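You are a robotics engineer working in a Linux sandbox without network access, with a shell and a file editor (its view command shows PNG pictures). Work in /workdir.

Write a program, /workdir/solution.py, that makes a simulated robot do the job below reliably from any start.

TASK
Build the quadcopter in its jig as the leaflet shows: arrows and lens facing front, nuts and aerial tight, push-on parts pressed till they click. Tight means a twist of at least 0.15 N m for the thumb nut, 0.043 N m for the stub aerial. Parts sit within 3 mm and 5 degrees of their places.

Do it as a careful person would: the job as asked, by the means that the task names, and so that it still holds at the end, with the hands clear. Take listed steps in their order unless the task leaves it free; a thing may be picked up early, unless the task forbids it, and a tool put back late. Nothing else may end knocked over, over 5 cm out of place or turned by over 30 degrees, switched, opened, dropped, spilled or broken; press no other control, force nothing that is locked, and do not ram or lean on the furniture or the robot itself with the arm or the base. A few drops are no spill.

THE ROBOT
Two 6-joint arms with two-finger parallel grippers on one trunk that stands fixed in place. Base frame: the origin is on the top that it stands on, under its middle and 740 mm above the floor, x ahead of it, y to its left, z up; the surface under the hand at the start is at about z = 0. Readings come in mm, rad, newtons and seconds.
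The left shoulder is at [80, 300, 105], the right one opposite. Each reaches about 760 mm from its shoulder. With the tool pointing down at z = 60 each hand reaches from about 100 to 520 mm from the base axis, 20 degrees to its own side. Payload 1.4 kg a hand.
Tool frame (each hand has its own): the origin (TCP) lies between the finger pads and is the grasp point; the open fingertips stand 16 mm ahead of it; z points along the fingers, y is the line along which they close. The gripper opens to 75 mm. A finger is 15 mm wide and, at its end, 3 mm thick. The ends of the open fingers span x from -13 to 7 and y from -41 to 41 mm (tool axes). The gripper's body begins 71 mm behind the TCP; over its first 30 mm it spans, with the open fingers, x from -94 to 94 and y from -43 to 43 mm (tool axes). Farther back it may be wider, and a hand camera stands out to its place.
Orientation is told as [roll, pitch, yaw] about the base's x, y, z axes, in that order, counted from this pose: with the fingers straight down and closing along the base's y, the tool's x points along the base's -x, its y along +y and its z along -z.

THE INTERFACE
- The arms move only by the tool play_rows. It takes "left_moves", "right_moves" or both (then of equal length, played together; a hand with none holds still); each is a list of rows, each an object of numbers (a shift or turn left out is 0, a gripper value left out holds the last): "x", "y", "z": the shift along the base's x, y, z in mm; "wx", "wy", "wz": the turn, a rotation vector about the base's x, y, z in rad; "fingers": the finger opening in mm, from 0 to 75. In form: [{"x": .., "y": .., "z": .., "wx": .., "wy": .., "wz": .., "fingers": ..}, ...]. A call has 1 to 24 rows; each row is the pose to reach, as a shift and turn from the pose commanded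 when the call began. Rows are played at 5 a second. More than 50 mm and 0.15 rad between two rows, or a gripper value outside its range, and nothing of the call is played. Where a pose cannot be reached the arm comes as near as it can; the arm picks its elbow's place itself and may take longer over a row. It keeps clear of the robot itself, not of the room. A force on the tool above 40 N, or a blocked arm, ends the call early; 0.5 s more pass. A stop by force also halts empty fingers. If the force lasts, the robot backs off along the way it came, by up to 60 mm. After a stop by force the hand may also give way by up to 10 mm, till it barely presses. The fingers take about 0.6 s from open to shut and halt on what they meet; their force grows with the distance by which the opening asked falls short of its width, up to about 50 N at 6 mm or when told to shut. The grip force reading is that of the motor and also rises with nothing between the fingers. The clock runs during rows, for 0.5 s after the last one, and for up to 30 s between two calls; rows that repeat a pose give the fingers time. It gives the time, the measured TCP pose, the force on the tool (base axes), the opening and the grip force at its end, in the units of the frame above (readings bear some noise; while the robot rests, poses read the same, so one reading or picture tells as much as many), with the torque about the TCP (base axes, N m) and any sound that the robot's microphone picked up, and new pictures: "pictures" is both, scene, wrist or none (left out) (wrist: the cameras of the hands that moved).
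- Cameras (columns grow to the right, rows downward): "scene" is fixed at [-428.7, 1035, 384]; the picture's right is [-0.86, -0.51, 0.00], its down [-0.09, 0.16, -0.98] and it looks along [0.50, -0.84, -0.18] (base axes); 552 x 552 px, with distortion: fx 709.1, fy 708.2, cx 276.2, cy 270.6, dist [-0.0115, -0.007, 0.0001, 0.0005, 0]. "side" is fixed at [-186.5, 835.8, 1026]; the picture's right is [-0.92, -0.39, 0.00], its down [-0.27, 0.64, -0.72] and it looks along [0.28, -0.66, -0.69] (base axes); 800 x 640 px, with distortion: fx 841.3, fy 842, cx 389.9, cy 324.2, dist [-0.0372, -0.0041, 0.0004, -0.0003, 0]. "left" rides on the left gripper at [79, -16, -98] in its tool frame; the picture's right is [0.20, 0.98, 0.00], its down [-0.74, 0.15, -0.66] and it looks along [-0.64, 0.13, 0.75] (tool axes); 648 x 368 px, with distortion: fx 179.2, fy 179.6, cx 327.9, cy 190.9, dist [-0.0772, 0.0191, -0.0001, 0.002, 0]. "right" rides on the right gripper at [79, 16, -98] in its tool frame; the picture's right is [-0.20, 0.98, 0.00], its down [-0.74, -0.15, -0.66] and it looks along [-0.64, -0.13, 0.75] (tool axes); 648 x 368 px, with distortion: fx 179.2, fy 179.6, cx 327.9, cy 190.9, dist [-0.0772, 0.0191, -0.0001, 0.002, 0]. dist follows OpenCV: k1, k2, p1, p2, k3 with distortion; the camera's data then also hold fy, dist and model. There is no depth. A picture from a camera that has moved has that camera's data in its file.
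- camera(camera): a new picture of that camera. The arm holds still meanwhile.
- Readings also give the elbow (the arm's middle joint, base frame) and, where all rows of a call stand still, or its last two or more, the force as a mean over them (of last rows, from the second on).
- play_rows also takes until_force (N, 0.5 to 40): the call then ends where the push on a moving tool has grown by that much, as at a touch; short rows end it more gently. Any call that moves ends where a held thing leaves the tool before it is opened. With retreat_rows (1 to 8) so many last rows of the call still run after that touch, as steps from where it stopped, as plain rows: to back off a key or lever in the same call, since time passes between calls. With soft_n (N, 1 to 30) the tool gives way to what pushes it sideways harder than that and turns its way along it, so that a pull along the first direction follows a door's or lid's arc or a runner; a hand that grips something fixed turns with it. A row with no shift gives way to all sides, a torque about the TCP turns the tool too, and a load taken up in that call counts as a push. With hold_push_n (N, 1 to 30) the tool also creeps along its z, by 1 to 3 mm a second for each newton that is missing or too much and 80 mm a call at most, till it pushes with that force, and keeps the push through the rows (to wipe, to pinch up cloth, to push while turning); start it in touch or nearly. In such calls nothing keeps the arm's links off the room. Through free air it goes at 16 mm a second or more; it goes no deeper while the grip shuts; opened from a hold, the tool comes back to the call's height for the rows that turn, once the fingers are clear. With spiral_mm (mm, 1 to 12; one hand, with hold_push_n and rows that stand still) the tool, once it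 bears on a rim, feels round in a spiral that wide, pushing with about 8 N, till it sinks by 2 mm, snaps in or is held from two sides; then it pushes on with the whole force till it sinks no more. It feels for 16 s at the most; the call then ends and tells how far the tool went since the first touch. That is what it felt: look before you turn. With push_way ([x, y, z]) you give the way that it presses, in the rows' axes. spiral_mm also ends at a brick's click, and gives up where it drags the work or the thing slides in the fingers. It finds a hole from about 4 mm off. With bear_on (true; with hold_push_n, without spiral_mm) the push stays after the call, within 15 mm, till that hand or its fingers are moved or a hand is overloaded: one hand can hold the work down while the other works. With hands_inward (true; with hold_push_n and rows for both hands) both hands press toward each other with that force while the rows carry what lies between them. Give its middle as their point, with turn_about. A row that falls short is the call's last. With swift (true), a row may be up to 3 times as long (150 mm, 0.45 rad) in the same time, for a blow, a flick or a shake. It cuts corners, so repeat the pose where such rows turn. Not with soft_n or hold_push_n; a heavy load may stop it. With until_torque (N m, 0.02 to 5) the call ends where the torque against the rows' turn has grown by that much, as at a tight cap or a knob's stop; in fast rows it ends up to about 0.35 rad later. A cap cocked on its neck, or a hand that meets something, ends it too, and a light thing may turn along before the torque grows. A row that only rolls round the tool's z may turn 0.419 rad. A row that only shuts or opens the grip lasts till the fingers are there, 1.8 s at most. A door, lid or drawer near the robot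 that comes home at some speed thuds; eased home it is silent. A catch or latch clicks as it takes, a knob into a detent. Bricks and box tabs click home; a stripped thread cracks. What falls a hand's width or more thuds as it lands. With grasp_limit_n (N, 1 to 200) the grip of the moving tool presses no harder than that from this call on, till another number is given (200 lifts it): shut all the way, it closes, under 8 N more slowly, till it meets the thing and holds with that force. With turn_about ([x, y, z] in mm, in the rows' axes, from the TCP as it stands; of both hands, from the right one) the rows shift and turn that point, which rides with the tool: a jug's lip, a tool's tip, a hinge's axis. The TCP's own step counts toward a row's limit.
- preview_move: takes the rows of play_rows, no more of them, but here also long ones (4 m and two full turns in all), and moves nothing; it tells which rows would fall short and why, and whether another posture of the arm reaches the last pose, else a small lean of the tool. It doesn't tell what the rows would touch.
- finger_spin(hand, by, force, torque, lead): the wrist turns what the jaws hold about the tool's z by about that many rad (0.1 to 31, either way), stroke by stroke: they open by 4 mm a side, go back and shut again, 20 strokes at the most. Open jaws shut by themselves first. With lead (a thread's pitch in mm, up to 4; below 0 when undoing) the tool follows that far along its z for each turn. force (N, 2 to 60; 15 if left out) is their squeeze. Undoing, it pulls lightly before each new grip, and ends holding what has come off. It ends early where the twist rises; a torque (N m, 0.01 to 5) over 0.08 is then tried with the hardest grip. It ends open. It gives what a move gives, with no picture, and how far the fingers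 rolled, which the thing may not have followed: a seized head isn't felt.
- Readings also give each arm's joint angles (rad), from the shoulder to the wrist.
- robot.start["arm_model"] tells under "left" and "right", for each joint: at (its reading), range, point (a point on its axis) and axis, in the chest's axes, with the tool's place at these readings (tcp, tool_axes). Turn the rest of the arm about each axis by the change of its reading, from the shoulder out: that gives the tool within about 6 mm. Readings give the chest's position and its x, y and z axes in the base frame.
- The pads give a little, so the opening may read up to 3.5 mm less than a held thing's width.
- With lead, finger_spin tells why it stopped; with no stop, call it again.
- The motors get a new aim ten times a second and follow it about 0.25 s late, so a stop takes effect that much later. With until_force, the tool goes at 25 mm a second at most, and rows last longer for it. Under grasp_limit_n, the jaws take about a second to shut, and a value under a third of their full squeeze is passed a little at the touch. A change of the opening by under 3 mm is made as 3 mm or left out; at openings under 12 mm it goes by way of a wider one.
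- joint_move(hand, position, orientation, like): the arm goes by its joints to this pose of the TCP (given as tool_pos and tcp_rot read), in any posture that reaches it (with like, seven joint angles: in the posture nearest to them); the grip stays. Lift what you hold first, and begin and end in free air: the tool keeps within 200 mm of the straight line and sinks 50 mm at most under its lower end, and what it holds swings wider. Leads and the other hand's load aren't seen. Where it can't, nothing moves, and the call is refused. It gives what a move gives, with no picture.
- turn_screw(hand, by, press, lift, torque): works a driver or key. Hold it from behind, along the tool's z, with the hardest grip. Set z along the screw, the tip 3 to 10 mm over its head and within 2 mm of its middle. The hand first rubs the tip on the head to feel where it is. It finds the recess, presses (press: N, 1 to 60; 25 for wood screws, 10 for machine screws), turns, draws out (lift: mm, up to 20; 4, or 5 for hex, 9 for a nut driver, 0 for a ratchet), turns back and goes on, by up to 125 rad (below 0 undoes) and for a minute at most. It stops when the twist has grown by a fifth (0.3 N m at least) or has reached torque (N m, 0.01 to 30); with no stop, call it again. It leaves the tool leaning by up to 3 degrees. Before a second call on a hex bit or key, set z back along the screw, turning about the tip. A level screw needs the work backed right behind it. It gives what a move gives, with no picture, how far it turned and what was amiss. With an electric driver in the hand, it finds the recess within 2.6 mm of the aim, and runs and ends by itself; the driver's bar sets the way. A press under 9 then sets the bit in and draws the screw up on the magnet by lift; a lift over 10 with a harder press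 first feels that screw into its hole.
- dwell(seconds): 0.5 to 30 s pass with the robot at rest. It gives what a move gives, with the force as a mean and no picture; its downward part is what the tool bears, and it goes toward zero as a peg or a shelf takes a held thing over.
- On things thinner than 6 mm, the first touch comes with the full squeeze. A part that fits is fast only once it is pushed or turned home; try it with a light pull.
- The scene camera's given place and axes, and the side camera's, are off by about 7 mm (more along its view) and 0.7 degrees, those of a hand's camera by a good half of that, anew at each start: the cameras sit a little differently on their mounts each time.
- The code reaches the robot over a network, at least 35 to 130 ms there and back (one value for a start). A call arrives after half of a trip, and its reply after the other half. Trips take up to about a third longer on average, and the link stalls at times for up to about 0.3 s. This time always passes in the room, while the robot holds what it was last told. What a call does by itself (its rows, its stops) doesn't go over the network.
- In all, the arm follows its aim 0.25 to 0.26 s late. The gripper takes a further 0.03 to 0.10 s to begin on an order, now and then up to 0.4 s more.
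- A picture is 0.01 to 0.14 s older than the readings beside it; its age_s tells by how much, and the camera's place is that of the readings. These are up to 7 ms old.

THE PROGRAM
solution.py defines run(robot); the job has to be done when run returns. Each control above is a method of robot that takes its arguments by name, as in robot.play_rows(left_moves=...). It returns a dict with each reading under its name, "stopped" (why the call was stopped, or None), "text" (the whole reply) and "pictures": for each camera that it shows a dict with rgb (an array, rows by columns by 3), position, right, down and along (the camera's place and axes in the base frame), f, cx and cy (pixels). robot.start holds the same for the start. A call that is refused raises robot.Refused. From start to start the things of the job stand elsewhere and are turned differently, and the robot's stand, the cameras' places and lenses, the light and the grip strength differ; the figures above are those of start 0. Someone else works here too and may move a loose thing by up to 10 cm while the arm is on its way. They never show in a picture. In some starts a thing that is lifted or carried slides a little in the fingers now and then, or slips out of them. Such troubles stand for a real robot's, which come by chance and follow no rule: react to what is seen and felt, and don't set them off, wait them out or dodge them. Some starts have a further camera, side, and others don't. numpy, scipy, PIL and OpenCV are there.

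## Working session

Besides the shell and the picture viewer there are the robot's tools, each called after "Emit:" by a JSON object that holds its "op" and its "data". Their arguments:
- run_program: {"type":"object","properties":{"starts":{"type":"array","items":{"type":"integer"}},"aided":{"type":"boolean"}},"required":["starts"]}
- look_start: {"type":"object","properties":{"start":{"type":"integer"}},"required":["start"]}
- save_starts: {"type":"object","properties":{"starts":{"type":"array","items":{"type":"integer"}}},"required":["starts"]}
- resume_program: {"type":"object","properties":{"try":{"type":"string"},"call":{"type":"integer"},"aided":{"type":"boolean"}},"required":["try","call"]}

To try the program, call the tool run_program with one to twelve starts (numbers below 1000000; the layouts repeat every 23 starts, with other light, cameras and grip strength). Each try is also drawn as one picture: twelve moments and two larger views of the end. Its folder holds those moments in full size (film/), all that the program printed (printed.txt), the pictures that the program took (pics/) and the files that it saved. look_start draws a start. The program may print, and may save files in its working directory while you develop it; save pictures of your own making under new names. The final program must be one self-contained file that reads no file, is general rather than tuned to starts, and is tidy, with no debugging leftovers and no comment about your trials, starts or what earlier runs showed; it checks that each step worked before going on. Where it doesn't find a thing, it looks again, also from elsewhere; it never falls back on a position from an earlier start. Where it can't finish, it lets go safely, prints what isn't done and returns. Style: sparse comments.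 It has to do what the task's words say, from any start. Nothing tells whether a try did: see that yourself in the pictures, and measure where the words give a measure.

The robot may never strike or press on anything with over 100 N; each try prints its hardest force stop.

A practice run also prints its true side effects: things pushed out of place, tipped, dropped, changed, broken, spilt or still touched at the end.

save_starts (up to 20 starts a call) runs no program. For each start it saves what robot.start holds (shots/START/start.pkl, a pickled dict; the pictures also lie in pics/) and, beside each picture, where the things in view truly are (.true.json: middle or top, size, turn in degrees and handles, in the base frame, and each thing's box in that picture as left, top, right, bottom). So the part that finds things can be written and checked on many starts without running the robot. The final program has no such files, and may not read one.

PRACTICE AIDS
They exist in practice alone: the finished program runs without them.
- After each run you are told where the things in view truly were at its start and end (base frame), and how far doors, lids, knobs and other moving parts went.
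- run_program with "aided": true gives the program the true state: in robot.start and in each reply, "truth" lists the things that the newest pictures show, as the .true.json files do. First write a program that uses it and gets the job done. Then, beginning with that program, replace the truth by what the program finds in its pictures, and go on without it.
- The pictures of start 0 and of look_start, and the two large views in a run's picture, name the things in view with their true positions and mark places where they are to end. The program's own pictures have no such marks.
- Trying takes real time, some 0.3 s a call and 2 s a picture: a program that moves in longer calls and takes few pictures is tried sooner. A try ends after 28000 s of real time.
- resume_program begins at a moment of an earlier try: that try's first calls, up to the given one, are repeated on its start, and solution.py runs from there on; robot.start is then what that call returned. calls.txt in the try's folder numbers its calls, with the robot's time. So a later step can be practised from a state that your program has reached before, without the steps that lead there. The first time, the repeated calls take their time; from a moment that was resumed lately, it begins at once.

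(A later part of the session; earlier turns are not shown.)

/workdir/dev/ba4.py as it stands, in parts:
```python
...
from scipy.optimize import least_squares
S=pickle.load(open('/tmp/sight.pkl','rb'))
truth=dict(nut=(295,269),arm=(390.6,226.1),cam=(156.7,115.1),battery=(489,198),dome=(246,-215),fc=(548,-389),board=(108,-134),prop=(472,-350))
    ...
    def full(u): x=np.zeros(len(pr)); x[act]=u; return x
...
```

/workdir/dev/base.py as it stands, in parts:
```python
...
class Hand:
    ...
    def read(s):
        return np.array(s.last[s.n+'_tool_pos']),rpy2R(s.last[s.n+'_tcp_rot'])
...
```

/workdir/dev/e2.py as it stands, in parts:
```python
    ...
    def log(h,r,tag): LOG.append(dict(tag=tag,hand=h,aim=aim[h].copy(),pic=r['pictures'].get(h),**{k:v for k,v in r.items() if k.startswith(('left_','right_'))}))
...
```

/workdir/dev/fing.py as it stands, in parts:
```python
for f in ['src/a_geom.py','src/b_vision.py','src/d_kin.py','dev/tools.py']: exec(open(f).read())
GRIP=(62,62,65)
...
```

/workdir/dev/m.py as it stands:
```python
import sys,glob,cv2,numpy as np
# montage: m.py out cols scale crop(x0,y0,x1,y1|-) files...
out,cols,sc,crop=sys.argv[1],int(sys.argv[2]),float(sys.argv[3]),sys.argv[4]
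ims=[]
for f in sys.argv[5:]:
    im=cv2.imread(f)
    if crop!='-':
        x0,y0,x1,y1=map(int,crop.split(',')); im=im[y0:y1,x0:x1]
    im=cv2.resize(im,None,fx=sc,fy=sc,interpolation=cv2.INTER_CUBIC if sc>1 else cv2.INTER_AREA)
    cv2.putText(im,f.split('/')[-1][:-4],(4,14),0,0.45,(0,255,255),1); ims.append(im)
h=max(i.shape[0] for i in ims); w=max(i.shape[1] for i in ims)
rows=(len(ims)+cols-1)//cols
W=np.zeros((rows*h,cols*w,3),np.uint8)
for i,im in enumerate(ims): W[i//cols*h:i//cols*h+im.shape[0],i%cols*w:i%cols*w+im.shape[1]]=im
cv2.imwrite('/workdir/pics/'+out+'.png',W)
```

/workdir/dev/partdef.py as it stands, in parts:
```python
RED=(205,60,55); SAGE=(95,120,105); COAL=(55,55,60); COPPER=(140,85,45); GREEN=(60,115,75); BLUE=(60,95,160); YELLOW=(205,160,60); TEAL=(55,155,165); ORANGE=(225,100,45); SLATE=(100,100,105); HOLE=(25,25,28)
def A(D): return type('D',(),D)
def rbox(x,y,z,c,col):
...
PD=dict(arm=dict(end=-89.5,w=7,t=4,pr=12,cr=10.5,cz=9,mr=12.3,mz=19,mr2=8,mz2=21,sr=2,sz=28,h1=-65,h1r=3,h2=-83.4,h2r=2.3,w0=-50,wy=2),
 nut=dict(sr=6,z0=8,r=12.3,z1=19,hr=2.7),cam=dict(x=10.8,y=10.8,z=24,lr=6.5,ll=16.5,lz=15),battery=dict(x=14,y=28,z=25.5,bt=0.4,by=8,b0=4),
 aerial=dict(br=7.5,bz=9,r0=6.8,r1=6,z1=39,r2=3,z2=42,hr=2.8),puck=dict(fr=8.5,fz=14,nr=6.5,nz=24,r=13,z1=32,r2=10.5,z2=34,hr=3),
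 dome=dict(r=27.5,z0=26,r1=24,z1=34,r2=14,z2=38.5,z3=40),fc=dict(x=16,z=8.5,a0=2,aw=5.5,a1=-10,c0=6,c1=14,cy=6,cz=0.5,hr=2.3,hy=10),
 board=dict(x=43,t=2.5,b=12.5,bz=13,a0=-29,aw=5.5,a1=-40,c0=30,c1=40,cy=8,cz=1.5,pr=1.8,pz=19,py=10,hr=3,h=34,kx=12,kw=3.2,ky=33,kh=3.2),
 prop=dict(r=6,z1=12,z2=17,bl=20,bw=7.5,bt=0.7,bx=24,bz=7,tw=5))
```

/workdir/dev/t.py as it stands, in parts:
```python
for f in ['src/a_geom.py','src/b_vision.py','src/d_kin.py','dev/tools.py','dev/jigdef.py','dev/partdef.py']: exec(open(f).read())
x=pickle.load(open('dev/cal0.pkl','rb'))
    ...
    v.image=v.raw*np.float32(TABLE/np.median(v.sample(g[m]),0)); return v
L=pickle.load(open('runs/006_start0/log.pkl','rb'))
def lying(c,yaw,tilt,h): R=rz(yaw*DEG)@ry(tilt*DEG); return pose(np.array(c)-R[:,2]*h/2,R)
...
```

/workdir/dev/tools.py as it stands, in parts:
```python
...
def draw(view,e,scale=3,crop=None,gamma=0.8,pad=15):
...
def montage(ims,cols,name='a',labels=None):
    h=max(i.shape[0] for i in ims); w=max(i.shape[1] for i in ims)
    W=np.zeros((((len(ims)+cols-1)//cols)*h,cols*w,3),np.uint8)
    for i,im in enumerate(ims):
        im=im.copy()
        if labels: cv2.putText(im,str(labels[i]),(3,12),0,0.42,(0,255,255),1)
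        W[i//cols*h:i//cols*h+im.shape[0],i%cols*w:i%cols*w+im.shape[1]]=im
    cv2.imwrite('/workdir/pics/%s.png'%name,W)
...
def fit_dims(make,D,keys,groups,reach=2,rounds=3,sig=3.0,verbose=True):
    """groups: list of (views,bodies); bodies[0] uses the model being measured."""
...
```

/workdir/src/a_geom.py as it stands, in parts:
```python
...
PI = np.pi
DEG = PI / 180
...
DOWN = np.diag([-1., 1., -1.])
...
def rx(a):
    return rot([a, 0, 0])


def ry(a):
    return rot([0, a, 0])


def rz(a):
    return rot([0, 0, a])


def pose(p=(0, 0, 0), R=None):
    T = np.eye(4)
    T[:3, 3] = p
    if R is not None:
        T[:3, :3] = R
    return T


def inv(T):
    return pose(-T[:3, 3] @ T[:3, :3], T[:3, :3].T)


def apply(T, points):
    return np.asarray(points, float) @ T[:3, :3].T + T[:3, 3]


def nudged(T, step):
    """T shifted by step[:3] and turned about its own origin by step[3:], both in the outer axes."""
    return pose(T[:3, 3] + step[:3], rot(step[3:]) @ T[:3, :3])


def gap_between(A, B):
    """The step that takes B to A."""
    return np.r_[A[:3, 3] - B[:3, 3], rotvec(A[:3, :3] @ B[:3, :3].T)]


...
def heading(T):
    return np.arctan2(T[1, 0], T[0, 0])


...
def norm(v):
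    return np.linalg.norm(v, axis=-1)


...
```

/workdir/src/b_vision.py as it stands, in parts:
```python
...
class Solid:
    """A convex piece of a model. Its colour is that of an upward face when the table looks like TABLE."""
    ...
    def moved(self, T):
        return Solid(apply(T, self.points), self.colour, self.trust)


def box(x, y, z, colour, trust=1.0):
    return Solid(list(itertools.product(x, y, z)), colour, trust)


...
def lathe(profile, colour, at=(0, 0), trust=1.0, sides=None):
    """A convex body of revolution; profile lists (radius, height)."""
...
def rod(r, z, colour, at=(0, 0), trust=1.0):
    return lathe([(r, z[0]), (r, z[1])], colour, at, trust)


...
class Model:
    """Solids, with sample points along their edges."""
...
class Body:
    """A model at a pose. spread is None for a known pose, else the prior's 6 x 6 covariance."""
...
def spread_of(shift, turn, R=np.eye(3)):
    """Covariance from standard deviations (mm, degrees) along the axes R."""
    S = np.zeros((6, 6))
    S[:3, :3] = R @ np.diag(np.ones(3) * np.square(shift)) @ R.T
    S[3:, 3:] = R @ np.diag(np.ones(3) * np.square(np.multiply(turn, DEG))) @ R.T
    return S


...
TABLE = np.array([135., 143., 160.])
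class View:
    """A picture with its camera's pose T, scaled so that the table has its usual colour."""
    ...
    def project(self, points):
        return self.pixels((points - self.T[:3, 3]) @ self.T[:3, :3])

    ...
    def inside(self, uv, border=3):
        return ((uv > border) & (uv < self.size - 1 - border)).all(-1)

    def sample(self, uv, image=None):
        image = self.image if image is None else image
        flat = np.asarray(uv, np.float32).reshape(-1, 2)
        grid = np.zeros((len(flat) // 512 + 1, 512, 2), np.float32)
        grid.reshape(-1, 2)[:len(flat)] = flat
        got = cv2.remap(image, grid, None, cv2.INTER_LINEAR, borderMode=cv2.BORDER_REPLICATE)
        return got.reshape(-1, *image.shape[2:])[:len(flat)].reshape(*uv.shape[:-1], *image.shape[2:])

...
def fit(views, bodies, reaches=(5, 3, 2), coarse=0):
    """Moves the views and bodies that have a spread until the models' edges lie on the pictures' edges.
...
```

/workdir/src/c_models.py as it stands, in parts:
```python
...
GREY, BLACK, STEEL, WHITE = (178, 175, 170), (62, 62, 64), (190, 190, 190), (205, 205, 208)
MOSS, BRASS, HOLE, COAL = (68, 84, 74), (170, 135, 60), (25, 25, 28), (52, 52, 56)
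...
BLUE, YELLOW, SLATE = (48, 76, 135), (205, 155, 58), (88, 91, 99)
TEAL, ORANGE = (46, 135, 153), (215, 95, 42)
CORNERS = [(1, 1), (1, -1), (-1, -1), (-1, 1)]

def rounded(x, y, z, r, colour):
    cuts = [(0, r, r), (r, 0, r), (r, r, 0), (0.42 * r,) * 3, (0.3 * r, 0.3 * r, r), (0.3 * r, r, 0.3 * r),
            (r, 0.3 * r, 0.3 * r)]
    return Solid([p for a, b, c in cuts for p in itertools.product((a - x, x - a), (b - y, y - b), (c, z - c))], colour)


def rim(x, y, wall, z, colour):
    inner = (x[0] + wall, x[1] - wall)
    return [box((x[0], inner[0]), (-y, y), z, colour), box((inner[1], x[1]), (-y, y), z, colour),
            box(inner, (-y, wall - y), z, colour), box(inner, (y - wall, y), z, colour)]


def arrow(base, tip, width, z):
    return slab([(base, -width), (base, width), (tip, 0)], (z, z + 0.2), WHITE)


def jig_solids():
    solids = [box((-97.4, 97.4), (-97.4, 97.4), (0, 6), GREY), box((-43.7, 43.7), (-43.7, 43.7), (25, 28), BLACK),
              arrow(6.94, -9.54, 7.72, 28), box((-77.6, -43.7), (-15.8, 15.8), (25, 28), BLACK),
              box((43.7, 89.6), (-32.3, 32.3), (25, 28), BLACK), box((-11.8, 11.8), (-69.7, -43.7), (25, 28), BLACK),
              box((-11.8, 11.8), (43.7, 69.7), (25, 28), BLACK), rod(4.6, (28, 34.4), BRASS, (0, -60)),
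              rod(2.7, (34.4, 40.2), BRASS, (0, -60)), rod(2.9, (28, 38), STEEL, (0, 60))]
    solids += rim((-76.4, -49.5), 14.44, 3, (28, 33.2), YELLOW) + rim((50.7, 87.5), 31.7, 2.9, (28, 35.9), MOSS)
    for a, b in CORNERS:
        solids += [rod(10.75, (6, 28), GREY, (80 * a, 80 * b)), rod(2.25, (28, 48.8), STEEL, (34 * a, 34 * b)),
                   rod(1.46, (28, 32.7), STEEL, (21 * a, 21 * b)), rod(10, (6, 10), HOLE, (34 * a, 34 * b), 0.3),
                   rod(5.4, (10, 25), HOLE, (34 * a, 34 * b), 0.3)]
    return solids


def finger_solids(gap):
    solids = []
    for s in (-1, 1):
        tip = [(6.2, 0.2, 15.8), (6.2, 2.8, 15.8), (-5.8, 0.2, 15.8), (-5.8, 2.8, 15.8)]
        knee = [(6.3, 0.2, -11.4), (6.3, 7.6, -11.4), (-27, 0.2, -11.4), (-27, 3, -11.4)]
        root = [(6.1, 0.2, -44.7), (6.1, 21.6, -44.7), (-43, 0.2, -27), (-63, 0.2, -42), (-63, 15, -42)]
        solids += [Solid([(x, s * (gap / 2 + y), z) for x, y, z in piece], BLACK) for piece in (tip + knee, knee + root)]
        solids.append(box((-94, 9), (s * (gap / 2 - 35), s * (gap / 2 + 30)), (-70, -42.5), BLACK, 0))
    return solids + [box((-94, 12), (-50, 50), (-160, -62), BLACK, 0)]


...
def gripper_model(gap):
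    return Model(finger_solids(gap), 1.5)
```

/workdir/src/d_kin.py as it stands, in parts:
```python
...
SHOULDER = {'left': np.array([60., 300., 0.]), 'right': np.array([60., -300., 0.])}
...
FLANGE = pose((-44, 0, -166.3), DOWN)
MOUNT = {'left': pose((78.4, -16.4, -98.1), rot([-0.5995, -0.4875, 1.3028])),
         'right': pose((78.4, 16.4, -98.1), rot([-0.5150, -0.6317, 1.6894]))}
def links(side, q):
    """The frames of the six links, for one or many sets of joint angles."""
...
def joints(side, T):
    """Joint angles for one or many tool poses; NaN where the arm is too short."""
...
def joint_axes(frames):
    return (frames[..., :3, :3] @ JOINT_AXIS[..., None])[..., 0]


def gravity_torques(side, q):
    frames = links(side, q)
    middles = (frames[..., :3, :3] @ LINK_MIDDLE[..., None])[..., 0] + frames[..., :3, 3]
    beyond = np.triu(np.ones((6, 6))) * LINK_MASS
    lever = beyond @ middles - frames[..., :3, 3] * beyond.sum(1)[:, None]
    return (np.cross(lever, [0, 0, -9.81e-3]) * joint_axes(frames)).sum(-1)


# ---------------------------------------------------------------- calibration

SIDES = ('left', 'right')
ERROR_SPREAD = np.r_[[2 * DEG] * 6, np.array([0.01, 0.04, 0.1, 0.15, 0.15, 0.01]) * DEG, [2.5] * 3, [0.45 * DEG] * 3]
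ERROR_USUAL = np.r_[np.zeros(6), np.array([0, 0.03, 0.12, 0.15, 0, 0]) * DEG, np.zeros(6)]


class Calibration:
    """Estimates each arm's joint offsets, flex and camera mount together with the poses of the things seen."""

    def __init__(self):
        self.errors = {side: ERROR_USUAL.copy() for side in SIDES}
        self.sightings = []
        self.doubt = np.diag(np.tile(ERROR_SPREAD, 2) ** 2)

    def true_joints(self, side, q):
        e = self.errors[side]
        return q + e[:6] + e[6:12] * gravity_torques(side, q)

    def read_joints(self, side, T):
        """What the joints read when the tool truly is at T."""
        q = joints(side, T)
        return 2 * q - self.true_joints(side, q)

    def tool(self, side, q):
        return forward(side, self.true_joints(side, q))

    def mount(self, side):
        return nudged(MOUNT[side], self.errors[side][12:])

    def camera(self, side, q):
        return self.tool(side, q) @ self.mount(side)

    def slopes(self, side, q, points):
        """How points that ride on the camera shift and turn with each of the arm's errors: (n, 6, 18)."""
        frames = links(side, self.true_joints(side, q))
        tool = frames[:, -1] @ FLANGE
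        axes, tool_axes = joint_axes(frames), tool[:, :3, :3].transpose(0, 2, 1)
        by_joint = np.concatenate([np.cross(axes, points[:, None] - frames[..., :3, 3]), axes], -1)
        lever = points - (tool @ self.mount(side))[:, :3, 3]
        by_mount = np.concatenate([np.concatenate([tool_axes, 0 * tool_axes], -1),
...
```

Emit:
{"op": "run_program", "data": {"starts": [0,1,2,3]}}

```text
start 0: the program ran to its end; ended at 52 s after 20 calls; force stops 0; side effects: none; picture: runs/007_start0/film.png
truly, at the start (base frame, mm): motor arm middle [304.0, 113.0, 14.0], turned -177.0 degrees; motor arm middle [166.0, 13.0, 14.0], turned -161.0 degrees; motor arm middle [453.0, 48.0, 14.0], turned 169.0 degrees; motor arm middle [396.0, 188.0, 14.0], turned 98.0 degrees; power board middle [108.0, -134.0, 10.0], turned -150.0 degrees; small battery middle [489.0, 198.0, 13.0], turned 88.0 degrees; thumb nut middle [342.0, 157.0, 10.0], turned -91.0 degrees; thumb nut middle [250.0, 210.0, 10.0], turned -90.0 degrees; thumb nut middle [295.0, 269.0, 10.0], turned -129.0 degrees; thumb nut middle [238.0, 267.0, 10.0], turned -121.0 degrees; flight controller middle [548.0, -389.0, 5.0], turned 136.0 degrees; dome cover middle [246.0, -215.0, 20.0], turned -71.0 degrees; nose camera middle [160.0, 114.0, 12.0], turned 71.0 degrees; stub aerial middle [364.0, 319.0, 7.0], turned -75.0 degrees; positioning puck middle [421.0, -238.0, 12.0], turned -117.0 degrees; teal propeller middle [472.0, -350.0, 9.0], turned -137.0 degrees
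truly, at the end (base frame, mm): motor arm middle [304.0, 113.0, 14.0], turned -177.0 degrees; motor arm middle [166.0, 13.0, 14.0], turned -161.0 degrees; motor arm middle [453.0, 48.0, 14.0], turned 169.0 degrees; motor arm middle [396.0, 188.0, 14.0], turned 98.0 degrees; power board middle [108.0, -134.0, 10.0], turned -150.0 degrees; small battery middle [489.0, 198.0, 13.0], turned 88.0 degrees; thumb nut middle [342.0, 157.0, 10.0], turned -91.0 degrees; thumb nut middle [250.0, 210.0, 10.0], turned -90.0 degrees; thumb nut middle [295.0, 269.0, 10.0], turned -129.0 degrees; thumb nut middle [238.0, 267.0, 10.0], turned -121.0 degrees; flight controller middle [548.0, -389.0, 5.0], turned 136.0 degrees; dome cover middle [246.0, -215.0, 20.0], turned -71.0 degrees; nose camera middle [160.0, 114.0, 12.0], turned 71.0 degrees; stub aerial middle [364.0, 319.0, 7.0], turned -75.0 degrees; positioning puck middle [421.0, -238.0, 12.0], turned -117.0 degrees; teal propeller middle [472.0, -350.0, 9.0], turned -137.0 degrees

start 1: the program ran to its end; ended at 51 s after 20 calls; force stops 0; side effects: none; picture: runs/007_start1/film.png
truly, at the start (base frame, mm): motor arm middle [236.0, -12.0, 14.0], turned -106.0 degrees; motor arm middle [333.0, 321.0, 14.0], turned 145.0 degrees; motor arm middle [382.0, 220.0, 14.0], turned -14.0 degrees; motor arm middle [208.0, 124.0, 14.0], turned 154.0 degrees; power board middle [333.0, -106.0, 10.0], turned -91.0 degrees; small battery middle [116.0, 391.0, 13.0], turned -82.0 degrees; thumb nut middle [235.0, 354.0, 10.0], turned -125.0 degrees; thumb nut middle [181.0, 483.0, 10.0], turned -85.0 degrees; thumb nut middle [457.0, 442.0, 10.0], turned -105.0 degrees; thumb nut middle [337.0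, 451.0, 10.0], turned -168.0 degrees; flight controller middle [232.0, -259.0, 5.0], turned 54.0 degrees; dome cover middle [620.0, -245.0, 20.0], turned -177.0 degrees; nose camera middle [610.0, 368.0, 12.0], turned 178.0 degrees; stub aerial middle [428.0, 509.0, 21.0], turned -118.0 degrees; positioning puck middle [302.0, -226.0, 12.0], turned -26.0 degrees; teal propeller middle [141.0, -91.0, 9.0], turned 129.0 degrees
truly, at the end (base frame, mm): motor arm middle [236.0, -12.0, 14.0], turned -106.0 degrees; motor arm middle [333.0, 321.0, 14.0], turned 145.0 degrees; motor arm middle [382.0, 220.0, 14.0], turned -14.0 degrees; motor arm middle [208.0, 124.0, 14.0], turned 154.0 degrees; power board middle [333.0, -106.0, 10.0], turned -91.0 degrees; small battery middle [116.0, 391.0, 13.0], turned -82.0 degrees; thumb nut middle [235.0, 354.0, 10.0], turned -125.0 degrees; thumb nut middle [181.0, 483.0, 10.0], turned -85.0 degrees; thumb nut middle [457.0, 442.0, 10.0], turned -105.0 degrees; thumb nut middle [337.0, 451.0, 10.0], turned -168.0 degrees; flight controller middle [232.0, -259.0, 5.0], turned 54.0 degrees; dome cover middle [620.0, -245.0, 20.0], turned -177.0 degrees; nose camera middle [610.0, 368.0, 12.0], turned 178.0 degrees; stub aerial middle [428.0, 509.0, 21.0], turned -118.0 degrees; positioning puck middle [302.0, -226.0, 12.0], turned -26.0 degrees; teal propeller middle [141.0, -91.0, 9.0], turned 129.0 degrees

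start 2: the program ran to its end; ended at 50 s after 20 calls; force stops 0; side effects: none; picture: runs/007_start2/film.png
truly, at the start (base frame, mm): motor arm middle [234.0, 320.0, 14.0], turned 80.0 degrees; motor arm middle [386.0, 210.0, 14.0], turned -167.0 degrees; motor arm middle [460.0, 300.0, 14.0], turned -62.0 degrees; motor arm middle [340.0, 332.0, 14.0], turned -82.0 degrees; power board middle [226.0, -120.0, 10.0], turned 44.0 degrees; small battery middle [166.0, 398.0, 13.0], turned 51.0 degrees; thumb nut middle [257.0, 421.0, 10.0], turned -65.0 degrees; thumb nut middle [262.0, 485.0, 10.0], turned -63.0 degrees; thumb nut middle [388.0, 401.0, 10.0], turned -86.0 degrees; thumb nut middle [335.0, 497.0, 10.0], turned -96.0 degrees; flight controller middle [201.0, 18.0, 5.0], turned 48.0 degrees; dome cover middle [280.0, -362.0, 20.0], turned -136.0 degrees; nose camera middle [479.0, 400.0, 12.0], turned 145.0 degrees; stub aerial middle [433.0, 460.0, 21.0], turned -92.0 degrees; positioning puck middle [343.0, -112.0, 12.0], turned -175.0 degrees; teal propeller middle [210.0, 108.0, 9.0], turned 105.0 degrees
truly, at the end (base frame, mm): motor arm middle [234.0, 320.0, 14.0], turned 80.0 degrees; motor arm middle [386.0, 210.0, 14.0], turned -167.0 degrees; motor arm middle [460.0, 300.0, 14.0], turned -62.0 degrees; motor arm middle [340.0, 332.0, 14.0], turned -82.0 degrees; power board middle [226.0, -120.0, 10.0], turned 44.0 degrees; small battery middle [166.0, 398.0, 13.0], turned 51.0 degrees; thumb nut middle [257.0, 421.0, 10.0], turned -65.0 degrees; thumb nut middle [262.0, 485.0, 10.0], turned -63.0 degrees; thumb nut middle [388.0, 401.0, 10.0], turned -86.0 degrees; thumb nut middle [335.0, 497.0,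 10.0], turned -96.0 degrees; flight controller middle [201.0, 18.0, 5.0], turned 48.0 degrees; dome cover middle [280.0, -362.0, 20.0], turned -136.0 degrees; nose camera middle [479.0, 400.0, 12.0], turned 145.0 degrees; stub aerial middle [433.0, 460.0, 21.0], turned -92.0 degrees; positioning puck middle [343.0, -112.0, 12.0], turned -175.0 degrees; teal propeller middle [210.0, 108.0, 9.0], turned 105.0 degrees

start 3: the program ran to its end; ended at 51 s after 20 calls; force stops 0; side effects: none; picture: runs/007_start3/film.png
truly, at the start (base frame, mm): motor arm middle [87.0, 46.0, 14.0], turned -100.0 degrees; motor arm middle [162.0, 415.0, 14.0], turned -92.0 degrees; motor arm middle [171.0, 277.0, 14.0], turned -91.0 degrees; motor arm middle [396.0, 164.0, 14.0], turned -27.0 degrees; power board middle [262.0, -173.0, 10.0], turned -26.0 degrees; small battery middle [294.0, 238.0, 13.0], turned -128.0 degrees; thumb nut middle [226.0, 240.0, 10.0], turned -116.0 degrees; thumb nut middle [328.0, 377.0, 10.0], turned 3.0 degrees; thumb nut middle [268.0, 357.0, 10.0], turned -88.0 degrees; thumb nut middle [250.0, 446.0, 10.0], turned -92.0 degrees; flight controller middle [154.0, -351.0, 5.0], turned -179.0 degrees; dome cover middle [283.0, -336.0, 20.0], turned -26.0 degrees; nose camera middle [412.0, 307.0, 12.0], turned 110.0 degrees; stub aerial middle [392.0, 464.0, 7.0], turned 119.0 degrees; positioning puck middle [127.0, -40.0, 12.0], turned 92.0 degrees; teal propeller middle [57.0, -137.0, 9.0], turned -94.0 degrees
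truly, at the end (base frame, mm): motor arm middle [87.0, 46.0, 14.0], turned -100.0 degrees; motor arm middle [162.0, 415.0, 14.0], turned -92.0 degrees; motor arm middle [171.0, 277.0, 14.0], turned -91.0 degrees; motor arm middle [396.0, 164.0, 14.0], turned -27.0 degrees; power board middle [262.0, -173.0, 10.0], turned -26.0 degrees; small battery middle [294.0, 238.0, 13.0], turned -128.0 degrees; thumb nut middle [226.0, 240.0, 10.0], turned -116.0 degrees; thumb nut middle [328.0, 377.0, 10.0], turned 3.0 degrees; thumb nut middle [268.0, 357.0, 10.0], turned -88.0 degrees; thumb nut middle [250.0, 446.0, 10.0], turned -92.0 degrees; flight controller middle [154.0, -351.0, 5.0], turned -179.0 degrees; dome cover middle [283.0, -336.0, 20.0], turned -26.0 degrees; nose camera middle [412.0, 307.0, 12.0], turned 110.0 degrees; stub aerial middle [392.0, 464.0, 7.0], turned 119.0 degrees; positioning puck middle [127.0, -40.0, 12.0], turned 92.0 degrees; teal propeller middle [57.0, -137.0, 9.0], turned -94.0 degrees
```

```bash
ls /workdir/runs
```

```text
003_start0
004_start0
005_start0
006_start0
007_start0
007_start1
007_start2
007_start3
```

```bash
cd /workdir; cat > dev/lib.py <<'E'
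import glob as _g
for f in sorted(_g.glob('/workdir/src/[a-y]_*.py'))+['/workdir/dev/tools.py']: exec(compile(open(f).read(),f,'exec'))
def toolT(e,h): return pose(e[h+'_tool_pos'],Rotation.from_euler('xyz',e[h+'_tcp_rot']).as_matrix()@DOWN)
E
cat > /tmp/q.py <<'E'
exec(open('dev/lib.py').read())
ims=[]
for s in range(4):
    L=pickle.load(open(f'runs/007_start{s}/log.pkl','rb'))
    X,Y=np.meshgrid(np.arange(820,-60,-2.),np.arange(700,-700,-2.),indexing='ij'); P=np.stack([X,Y,0*X],-1)
    best=np.full(X.shape,1e9); out=np.zeros(X.shape+(3,),np.float32)
    for e in L:
        if not e['pic']: continue
        v=View(e['pic']); loc=(P-v.T[:3,3])@v.T[:3,:3]; uv=v.project(P); d=norm(P-v.T[:3,3])**2/v.T[2,3]
        ok=v.inside(uv)&(loc[...,2]>0)&((uv[...,1]<145)|(abs(uv[...,0]-328)>150))&(d<best)&(abs(loc[...,0]/loc[...,2])<2.2)
        out[ok]=v.sample(uv[ok]); best[ok]=d[ok]
    im=out[:,:,::-1].astype(np.uint8).copy()
    for x in range(0,900,200):
        for y in range(-600,700,200): cv2.circle(im,((700-y)//2,(820-x)//2),2,(0,0,255),-1)
    ims.append(im)
montage(ims,2)
E
python3 /tmp/q.py && echo ok; cat runs/007_start*/printed.txt
```

```text
ok
```

View /workdir/pics/a.png

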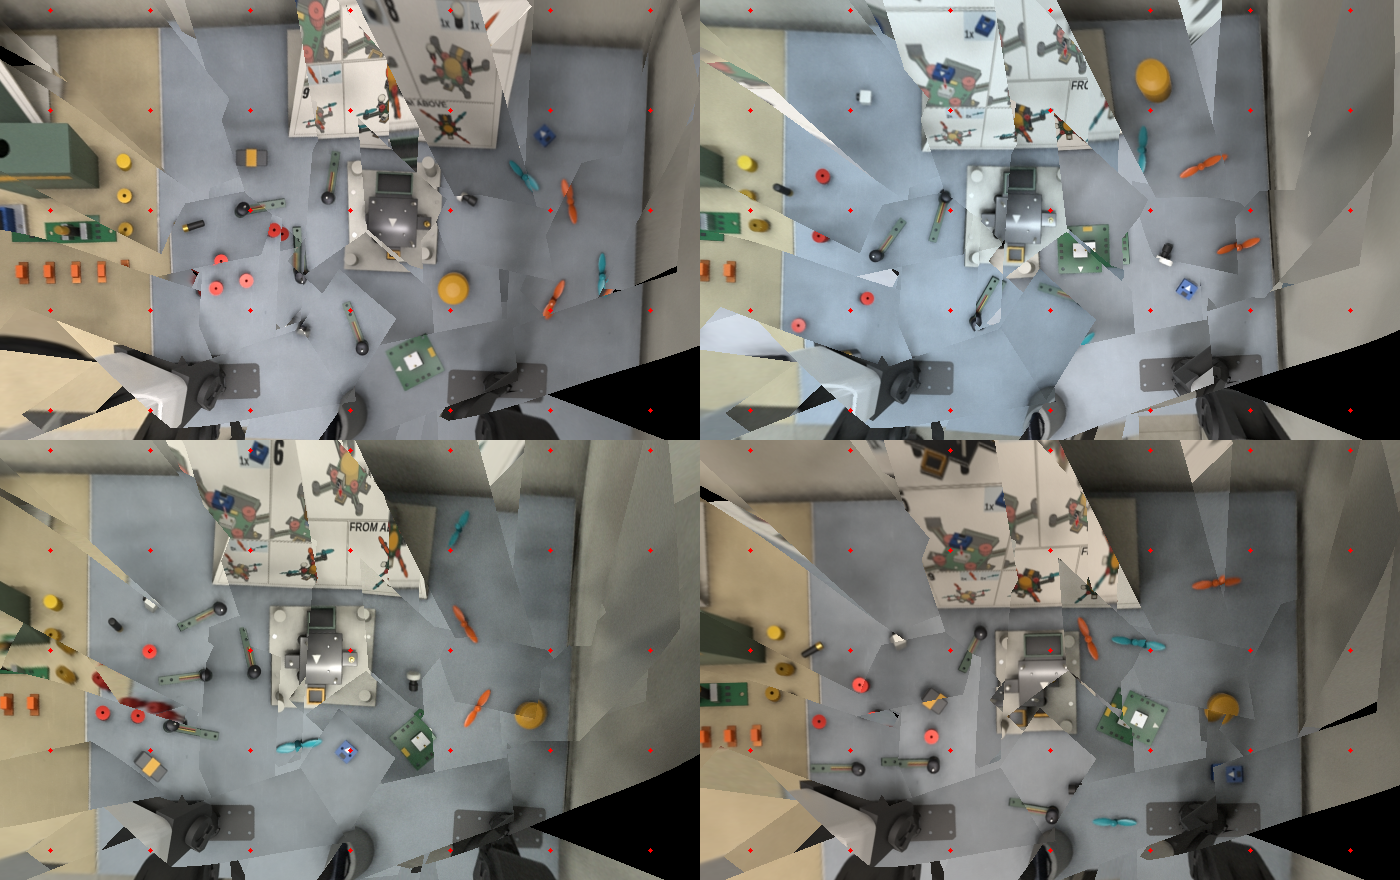

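```bash
cd /workdir; ls runs/007_start2/pics/*right.png | tr '\n' ' '; python3 dev/m.py a 2 1 - runs/007_start2/pics/013_right.png runs/007_start2/pics/012_right.png runs/007_start2/pics/014_right.png runs/007_start2/pics/000_right.png && echo ok
```

```text
runs/007_start2/pics/000_right.png runs/007_start2/pics/016_right.png runs/007_start2/pics/017_right.png runs/007_start2/pics/018_right.png runs/007_start2/pics/020_right.png runs/007_start2/pics/021_right.png runs/007_start2/pics/022_right.png runs/007_start2/pics/024_right.png runs/007_start2/pics/025_right.png [ WARN:0@0.011] global loadsave.cpp:275 findDecoder imread_('runs/007_start2/pics/013_right.png'): can't open/read file: check file path/integrity
Traceback (most recent call last):
  File "/workdir/dev/m.py", line 9, in <module>
    im=cv2.resize(im,None,fx=sc,fy=sc,interpolation=cv2.INTER_CUBIC if sc>1 else cv2.INTER_AREA)
cv2.error: OpenCV(4.12.0) /io/opencv/modules/imgproc/src/resize.cpp:4208: error: (-215:Assertion failed) !ssize.empty() in function 'resize'
```

```bash
cd /workdir; python3 dev/m.py a 2 1 - runs/007_start2/pics/0{16,17,20,00}_right.png && echo ok; cat runs/007_start2/pics/017_right.json | head -c 300
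```

```text
ok
{"position": [302.8, -429.2, 253.5], "right": [-0.696, 0.7095, 0.1107], "down": [0.6521, 0.5601, 0.5109], "along": [0.3006, 0.4277, -0.8525], "f": 179.2, "cx": 327.9, "cy": 190.9, "fy": 179.6, "dist": [-0.0772, 0.0191, -0.0001, 0.002, 0], "model": "radial", "age_s": 0.048}
```

View /workdir/pics/a.png

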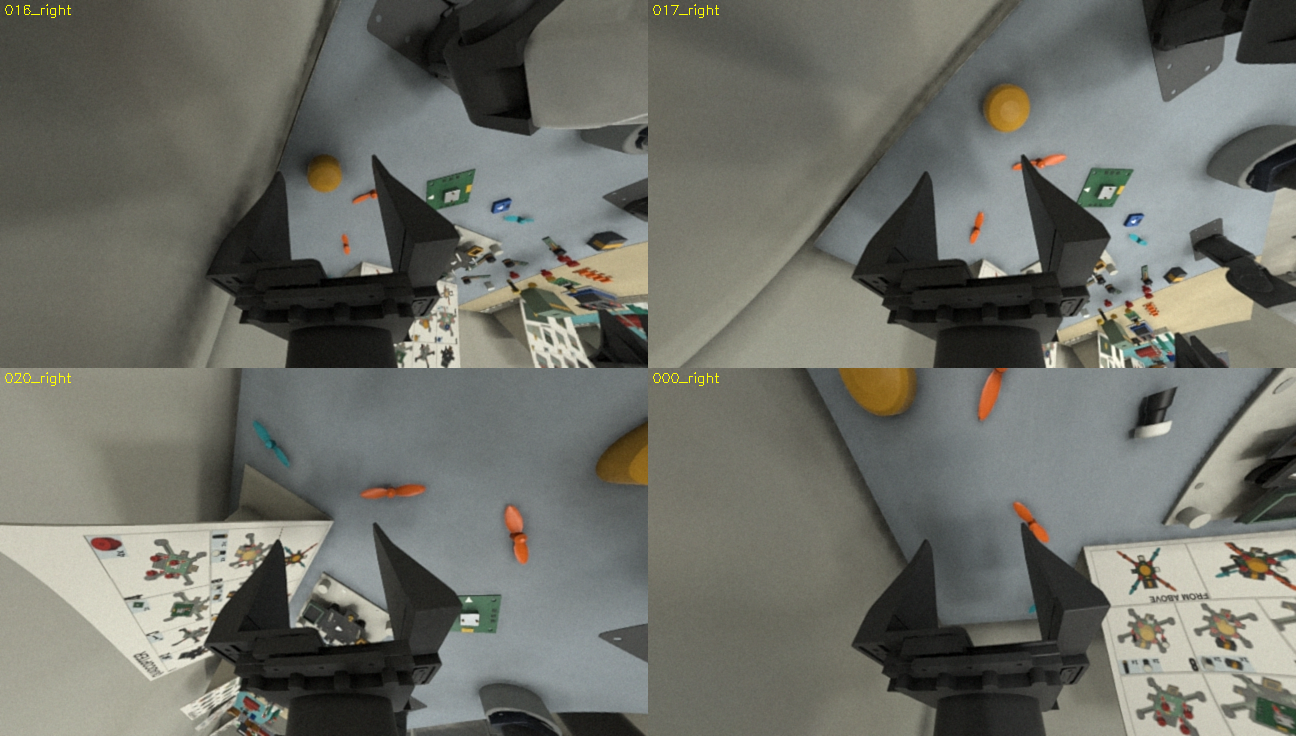

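```bash
cd /workdir; python3 - <<'E'
s=open('src/d_kin.py').read()
a=s.index('# ---------------------------------------------------------------- calibration')
s=s[:a]+'''# ---------------------------------------------------------------- calibration

SIDES = ('left', 'right')
OFFSET, FLEX, CAMERA, FOOT, PLAY, ERRORS = slice(0, 6), slice(6, 12), slice(12, 18), slice(18, 24), 24, 25
ERROR_SPREAD = np.r_[np.array([1.2, 1.2, 1.2, 2.5, 2.5, 2.5, 0.001, 0.03, 0.06, 0.1, 0.1, 0.001]) * DEG,
                     [3] * 3, [0.35 * DEG] * 3, 12, 12, 7, 0.4 * DEG, 0.6 * DEG, 0.01 * DEG, 0.05 * DEG]
ERROR_USUAL = np.r_[np.zeros(6), np.array([0, 0.04, 0.07, 0.2, 0, 0]) * DEG, np.zeros(12), 0.06 * DEG]


class Calibration:
    """Estimates each arm's errors together with the poses of the things that its camera has seen.

    lag is the way (-1 to 1) in which the first joint last took up its play.
    """

    def __init__(self):
        self.usual = {side: ERROR_USUAL.copy() for side in SIDES}
        self.errors = {side: ERROR_USUAL.copy() for side in SIDES}
        self.prior = {side: np.diag(ERROR_SPREAD ** 2) for side in SIDES}
        self.doubt = {side: np.diag(ERROR_SPREAD ** 2) for side in SIDES}
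        self.sightings = []

    def set_mount(self, side, T, covariance):
        self.usual[side][CAMERA] = self.errors[side][CAMERA] = gap_between(T, MOUNT[side])
        self.prior[side][CAMERA, CAMERA] = covariance

    def foot(self, side):
        return nudged(pose(SHOULDER[side]), self.errors[side][FOOT]) @ pose(-SHOULDER[side])

    def true_joints(self, side, q, lag=0):
        e = self.errors[side]
        return q + e[OFFSET] + e[FLEX] * gravity_torques(side, q) - np.multiply.outer(lag, np.eye(6)[0]) * e[PLAY]

    def frames(self, side, q, lag=0):
        return self.foot(side) @ links(side, self.true_joints(side, q, lag))

    def tool(self, side, q, lag=0):
        return self.frames(side, q, lag)[..., -1, :, :] @ FLANGE

    def readings(self, side, T):
        """What the joints read when the tool truly is at T."""
        q = joints(side, inv(self.foot(side)) @ T)
        return 2 * q - self.true_joints(side, q)

    def mount(self, side):
        return nudged(MOUNT[side], self.errors[side][CAMERA])

    def slopes(self, side, q, lag, points):
        """How points that ride on the camera shift and turn with each of the arm's errors: (n, 6, ERRORS)."""
        def turns(axes, about):
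            return np.concatenate([np.cross(axes, points[:, None] - about), axes], -1)

        def shifts(axes):
            return np.concatenate([axes, 0 * axes], -1)

        frames = self.frames(side, q, lag)
        tool = frames[:, -1] @ FLANGE
        own, world = tool[:, :3, :3].transpose(0, 2, 1), np.tile(np.eye(3), (len(q), 1, 1))
        by_joint = turns(joint_axes(frames), frames[..., :3, 3])
        return np.concatenate([by_joint, by_joint * gravity_torques(side, q)[..., None], shifts(own),
                               turns(own, (tool @ self.mount(side))[:, None, :3, 3]), shifts(world),
                               turns(world, SHOULDER[side]), -by_joint[:, :1] * lag[:, None, None]], 1).transpose(0, 2, 1)

    def add(self, view, mark, seen_at, covariance):
        """mark is a body with an anchor, which is the prior mean and covariance of its pose."""
        self.sightings.append((view.side, view.q, view.lag, mark, inv(view.T) @ seen_at, np.linalg.inv(covariance)))

    def solve(self, rounds=2):
        marks = list({id(s[3]): s[3] for s in self.sightings}.values())
        slot = {id(m): 2 * ERRORS + 6 * k + np.arange(6) for k, m in enumerate(marks)}
        slot.update({side: ERRORS * k + np.arange(ERRORS) for k, side in enumerate(SIDES)})
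        n = 2 * ERRORS + 6 * len(marks)
        for _ in range(rounds):
            H, g = np.zeros((n, n)), np.zeros(n)
            priors = [(id(m), m.anchor[1], gap_between(m.anchor[0], m.T)) for m in marks]
            for key, covariance, miss in priors + [(s, self.prior[s], self.usual[s] - self.errors[s]) for s in SIDES]:
                info = np.linalg.inv(covariance)
                H[np.ix_(slot[key], slot[key])], g[slot[key]] = info, info @ miss
            self.misfit = []
            for side in {s[0] for s in self.sightings}:
                _, q, lag, things, relative, infos = zip(*[s for s in self.sightings if s[0] == side])
                q, lag = np.array(q), np.array(lag, float)
                seen = self.tool(side, q, lag) @ self.mount(side) @ np.array(relative)
                for mark, info, T, J in zip(things, infos, seen, self.slopes(side, q, lag, seen[:, :3, 3])):
                    r, J = gap_between(mark.T, T), np.c_[J, -np.eye(6)]
                    self.misfit.append((side, mark, r, r @ info @ r))
                    W = J.T @ info / np.sqrt(1 + r @ info @ r / 12)
                    idx = np.r_[slot[side], slot[id(mark)]]
                    H[np.ix_(idx, idx)] += W @ J
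                    g[idx] += W @ r
            step = np.linalg.solve(H, g)
            for side in SIDES:
                self.errors[side] = self.errors[side] + step[slot[side]]
            for m in marks:
                m.T = nudged(m.T, step[slot[id(m)]])
'''
open('src/d_kin.py','w').write(s)
s=open('src/c_models.py').read()
a=s.index('def jig_solids'); b=s.index('def finger_solids')
s=s[:a]+'''def jig_solids():
    plate = (DECK - 3, DECK)
    solids = [box((-97.4, 97.4), (-97.4, 97.4), (0, 8), GREY), box((-43.7, 43.7), (-43.7, 43.7), plate, BLACK),
              arrow(6.94, -9.54, 7.72, DECK), box((-77.6, -43.7), (-15.8, 15.8), plate, BLACK),
              box((43.7, 89.6), (-32.3, 32.3), plate, BLACK), box((-11.8, 11.8), (-69.7, -43.7), plate, BLACK),
              box((-11.8, 11.8), (43.7, 69.7), plate, BLACK), rod(4.6, (DECK, 36.4), BRASS, (0, -60)),
              rod(2.7, (36.4, 42.2), BRASS, (0, -60)), rod(2.9, (DECK, 40), STEEL, (0, 60))]
    solids += rim((-76.4, -49.5), 14.44, 3, (DECK, 35.2), YELLOW) + rim((50.7, 87.5), 31.7, 2.9, (DECK, 37.9), MOSS)
    for a, b in CORNERS:
        solids += [rod(10.75, (8, DECK), GREY, (80 * a, 80 * b)), rod(2.25, (DECK, 50.8), STEEL, (34 * a, 34 * b)),
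                   rod(1.46, (DECK, 34.7), STEEL, (21 * a, 21 * b)), rod(10, (8, 12), HOLE, (34 * a, 34 * b), 0.3),
                   rod(5.4, (12, plate[0]), HOLE, (34 * a, 34 * b), 0.3)]
    return solids


'''+s[b:]
s=s.replace("CORNERS = [","DECK = 30.0\nCORNERS = [")
open('src/c_models.py','w').write(s)
E
cat > dev/refit.py <<'E'
exec(open('dev/lib.py').read())
pd=open('dev/partdef.py').read(); exec(pd[pd.index('def A(D)'):])
L=pickle.load(open('runs/006_start0/log.pkl','rb'))
S=pickle.load(open('/tmp/sight.pkl','rb'))
C=Calibration()
C.set_mount('left',nudged(MOUNT['left'],np.r_[0.65,2.6,-0.3,np.array([-.2,.05,-.08])*DEG]),spread_of(0.5,0.2)); C.set_mount('right',nudged(MOUNT['right'],np.r_[-0.45,-1.05,-0.3,np.array([-.1,-.15,.05])*DEG]),spread_of(0.5,0.2))
marks={}; last={}
for h,q,n,Z,info in S:
    v=type('V',(),{}); v.side=h; v.q=q; v.lag=np.sign(q[0]-last.get(h,q[0])); last[h]=q[0]; v.T=C.tool(h,q)@C.mount(h)
    if n=='jig': Z=Z@pose([0,0,-2])
    T=v.T@Z
    if n not in marks: marks[n]=Body(None,pose([*T[:2,3],0],rz(heading(T)))); marks[n].anchor=(marks[n].T,spread_of((200,200,3 if n=='jig' else 0.05),(0.02,0.02,50))); marks[n].name=n
    C.add(v,marks[n],T,np.linalg.inv(info))
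C.solve(15)
for h in SIDES:
    y=C.errors[h]; print(y[OFFSET]/DEG,y[FLEX]/DEG,y[12:15],y[15:18]/DEG,y[18:21],y[21:]/DEG)
    r=np.array([m[2] for m in C.misfit if m[0]==h and m[1].name=='jig']); print(' res',np.median(abs(r),0)*[1,1,1,57,57,57])
print({n:m.T[:3,3] for n,m in marks.items()})
def mk_cam(D):
    d=A(D); return [rounded(d.x,d.y,d.z,1.5,WHITE),lathe([(d.lr,d.x),(d.lr,d.l1),(d.lr2,d.ll)],COAL).moved(pose((0,0,d.lz),ry(-PI/2)))]
def mk_battery(D):
    d=A(D); return [rounded(d.x,d.y,d.z,2.5,SLATE),box((-d.bx,d.bx),(-d.by,d.by),(d.b0,d.bz),YELLOW)]
def mk_prop(D,col=TEAL,hand=1):
    d=A(D); a=np.arange(24)*PI/12
    blade=Solid([(d.bl*np.cos(t),d.bw*np.sin(t),0) for t in a]+[(0.7*d.bl*np.cos(t),0.7*d.bw*np.sin(t),s*d.bt) for t in a[::2] for s in (-1,1)],col)
    return [lathe([(d.r,0),(d.r,d.z1),(0.8,d.z2)],col)]+[blade.moved(pose(R=rz(t))@pose((d.bx,0,d.bz),rx(hand*d.tw/20))) for t in (0,PI)]
PD['cam']=dict(x=10,y=10.8,z=24,lr=6.7,l1=15.5,lr2=5.5,ll=16.8,lz=15.8); PD['battery']=dict(x=14,y=28,z=25.5,bx=14.5,bz=26,by=8.8,b0=3)
PD['prop']=dict(r=6.1,z1=12,z2=17,bl=21,bw=7.5,bt=0.9,bx=23,bz=5,tw=0)
ims=[]
for name,fix,var in [('cam',['z'],[{}]),('battery',['y'],[{}]),('prop',['z2'],[dict(tw=t,bz=z) for t in (-6,6) for z in (4,9)])]:
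  for vv in var:
    mk=globals()['mk_'+name]; D=dict(PD[name],**vv); M=Model(mk(D),1.0); views=[]
    for k,e in enumerate([e for e in L if e['tag']==name]):
        if name=='battery' and k==2: continue
        h=e['hand']; q=joints(h,toolT(e,h)); v=View(e['pic'],C.tool(h,q)@C.mount(h)); v.spread=spread_of(0.8,0.15)
        v.riders=[(gripper_model(75),inv(C.mount(h)))]; uv=v.project(marks[name].T[:3,3]).astype(int)
        v.image=v.raw*np.float32(TABLE/np.median(v.raw[max(uv[1]-70,0):uv[1]+40,uv[0]-110:uv[0]+110].reshape(-1,3),0)); views.append(v)
    b=Body(M,marks[name].T,spread_of((5,5,0.1),(0.1,0.1,5) if name!='prop' else (6,3,5))); g=[(views,[b])]
    fit(views,[b],(6,4,3))
    fit_dims(mk,D,[k for k in D if k not in fix],g,reach=2.5,rounds=8,sig=2,verbose=False); print(name,'%.2f'%b.support,b.T[:3,3],b.T[2,:3]/DEG)
    es=fit(views,[b],(2,))
    for k in (1,3,5):
        im=draw(views[k],es[k],3,pad=8); s=250/max(im.shape[:2]); ims.append(cv2.resize(im,None,fx=s,fy=s,interpolation=cv2.INTER_AREA))
montage(ims,6)
E
time python3 dev/refit.py && echo ok
```

```text
[-0.27  0.07 -0.76  3.58 -1.3   1.2 ] [ 0.    0.03  0.04  0.24  0.04 -0.  ] [ 0.77  2.72 -0.72] [-0.16 -0.03 -0.12] [ 6.38 -0.65 -5.73] [ 0.29 -0.51 -0.    0.11]
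 res [0.19 0.25 0.32 0.03 0.08 0.06]
[ 0.57  0.14 -0.13 -0.68  1.4  -2.32] [0.   0.02 0.08 0.24 0.1  0.  ] [-0.22 -1.17 -1.17] [-0.22 -0.38  0.09] [-6.21  0.58 -0.26] [-0.14 -0.52  0.    0.07]
 res [0.15 0.21 0.15 0.05 0.07 0.04]
{'jig': array([378.34, -80.32,  -1.01]), 'battery': array([482.87, 199.37,  -0.  ]), 'cam': array([149.7, 113.7,  -0. ]), 'arm': array([384.45, 226.84,   0.  ]), 'nut': array([289.  , 270.09,   0.  ]), 'dome': array([ 239.45, -215.89,   -0.  ]), 'fc': array([ 542.85, -389.84,    0.  ]), 'board': array([ 100.93, -135.24,    0.  ]), 'prop': array([ 467.03, -350.79,   -0.  ])}
x=9.89, y=10.94, lr=6.75(0.2), l1=16.64(0.2), lr2=5.30(1.5), ll=17.07(0.3), lz=15.15(0.3)
cam 0.60 [149.75 113.64   0.03] [ 0.    0.01 57.3 ]
x=14.35, z=25.45(0.2), bx=14.56, bz=25.60(0.2), by=8.76, b0=6.56(0.6)
battery 0.68 [481.94 199.08  -0.04] [-0.02  0.09 57.3 ]Traceback (most recent call last):
  File "/workdir/dev/refit.py", line 43, in <module>
    im=draw(views[k],es[k],3,pad=8); s=250/max(im.shape[:2]); ims.append(cv2.resize(im,None,fx=s,fy=s,interpolation=cv2.INTER_AREA))
            ~~~~~^^^
IndexError: list index out of range

real	0m1.722s
user	0m1.650s
sys	0m0.126s
```

```bash
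cd /workdir; sed -i 's/for k in (1,3,5):/for k in (1,3,4):/' dev/refit.py; python3 dev/refit.py | tail -9 && echo ok
```

```text
battery 0.68 [481.94 199.08  -0.04] [-0.02  0.09 57.3 ]
r=6.42(0.2), z1=12.12(0.7), bl=20.87(0.3), bw=7.89, bt=0.90(2.0), bx=23.52(0.3), bz=4.28(0.4), tw=-3.66(0.6)
prop 0.30 [ 467.51 -352.11   -0.02] [ 0.6  12.96 55.81]
r=6.06(0.2), z1=12.88(0.6), bl=20.30(0.3), bw=7.78, bt=0.90(2.0), bx=23.00(0.3), bz=6.86(0.4), tw=-4.73(0.7)
prop 0.30 [ 467.55 -351.66   -0.04] [-0.91  8.58 56.64]
r=6.04(0.2), z1=12.19(0.6), bl=21.46(0.4), bw=7.98, bt=0.79(0.9), bx=22.59(0.3), bz=4.32(0.3), tw=8.08(0.4)
prop 0.37 [ 466.94 -350.98   -0.01] [-0.35 -2.06 57.26]
r=5.74(0.2), z1=12.67(0.6), bl=21.40(0.4), bw=8.66, bt=1.79(0.3), bx=22.70(0.3), bz=5.26(0.3), tw=7.52(0.3)
prop 0.33 [ 466.44 -350.71   -0.02] [-1.82 -9.34 56.5 ]
ok
```

```bash
cd /workdir; cat >> dev/refit.py <<'E'
D=dict(r=6.04,z1=12.2,z2=17,bl=21.46,bw=7.98,bt=0.8,bx=22.6,bz=4.3,tw=8); b.model=Model(mk_prop(D),1.5); b.T=marks['prop'].T; b.spread=spread_of((5,5,0.1),(0.1,0.1,5))
for v in views: v.T=v.T0
es=fit(views,[b],(4,2)); ims=[]
for v,e in zip(views,es):
    c=v.project(apply(b.T,[[-44,0,5],[44,0,5],[0,0,6]])); ang=np.arctan2(*(c[1]-c[0])[::-1]); s=620/norm(c[1]-c[0])*0.9; s=min(s,8)
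    M_=cv2.getRotationMatrix2D(tuple((c[0]+c[1])/2),ang/DEG,s); M_[:,2]+=np.array([330,130])-(c[0]+c[1])/2
    im=cv2.warpAffine(np.clip(v.image,0,255).astype(np.uint8),M_,(660,260),flags=cv2.INTER_CUBIC)
    for p in e.uv: cv2.circle(im,tuple((M_@[*p,1]).astype(int)),1,(255,0,0),-1)
    ims.append(im[:,:,::-1])
montage(ims[:6],2)
E
python3 dev/refit.py >/dev/null && echo ok
```

```text
ok
```

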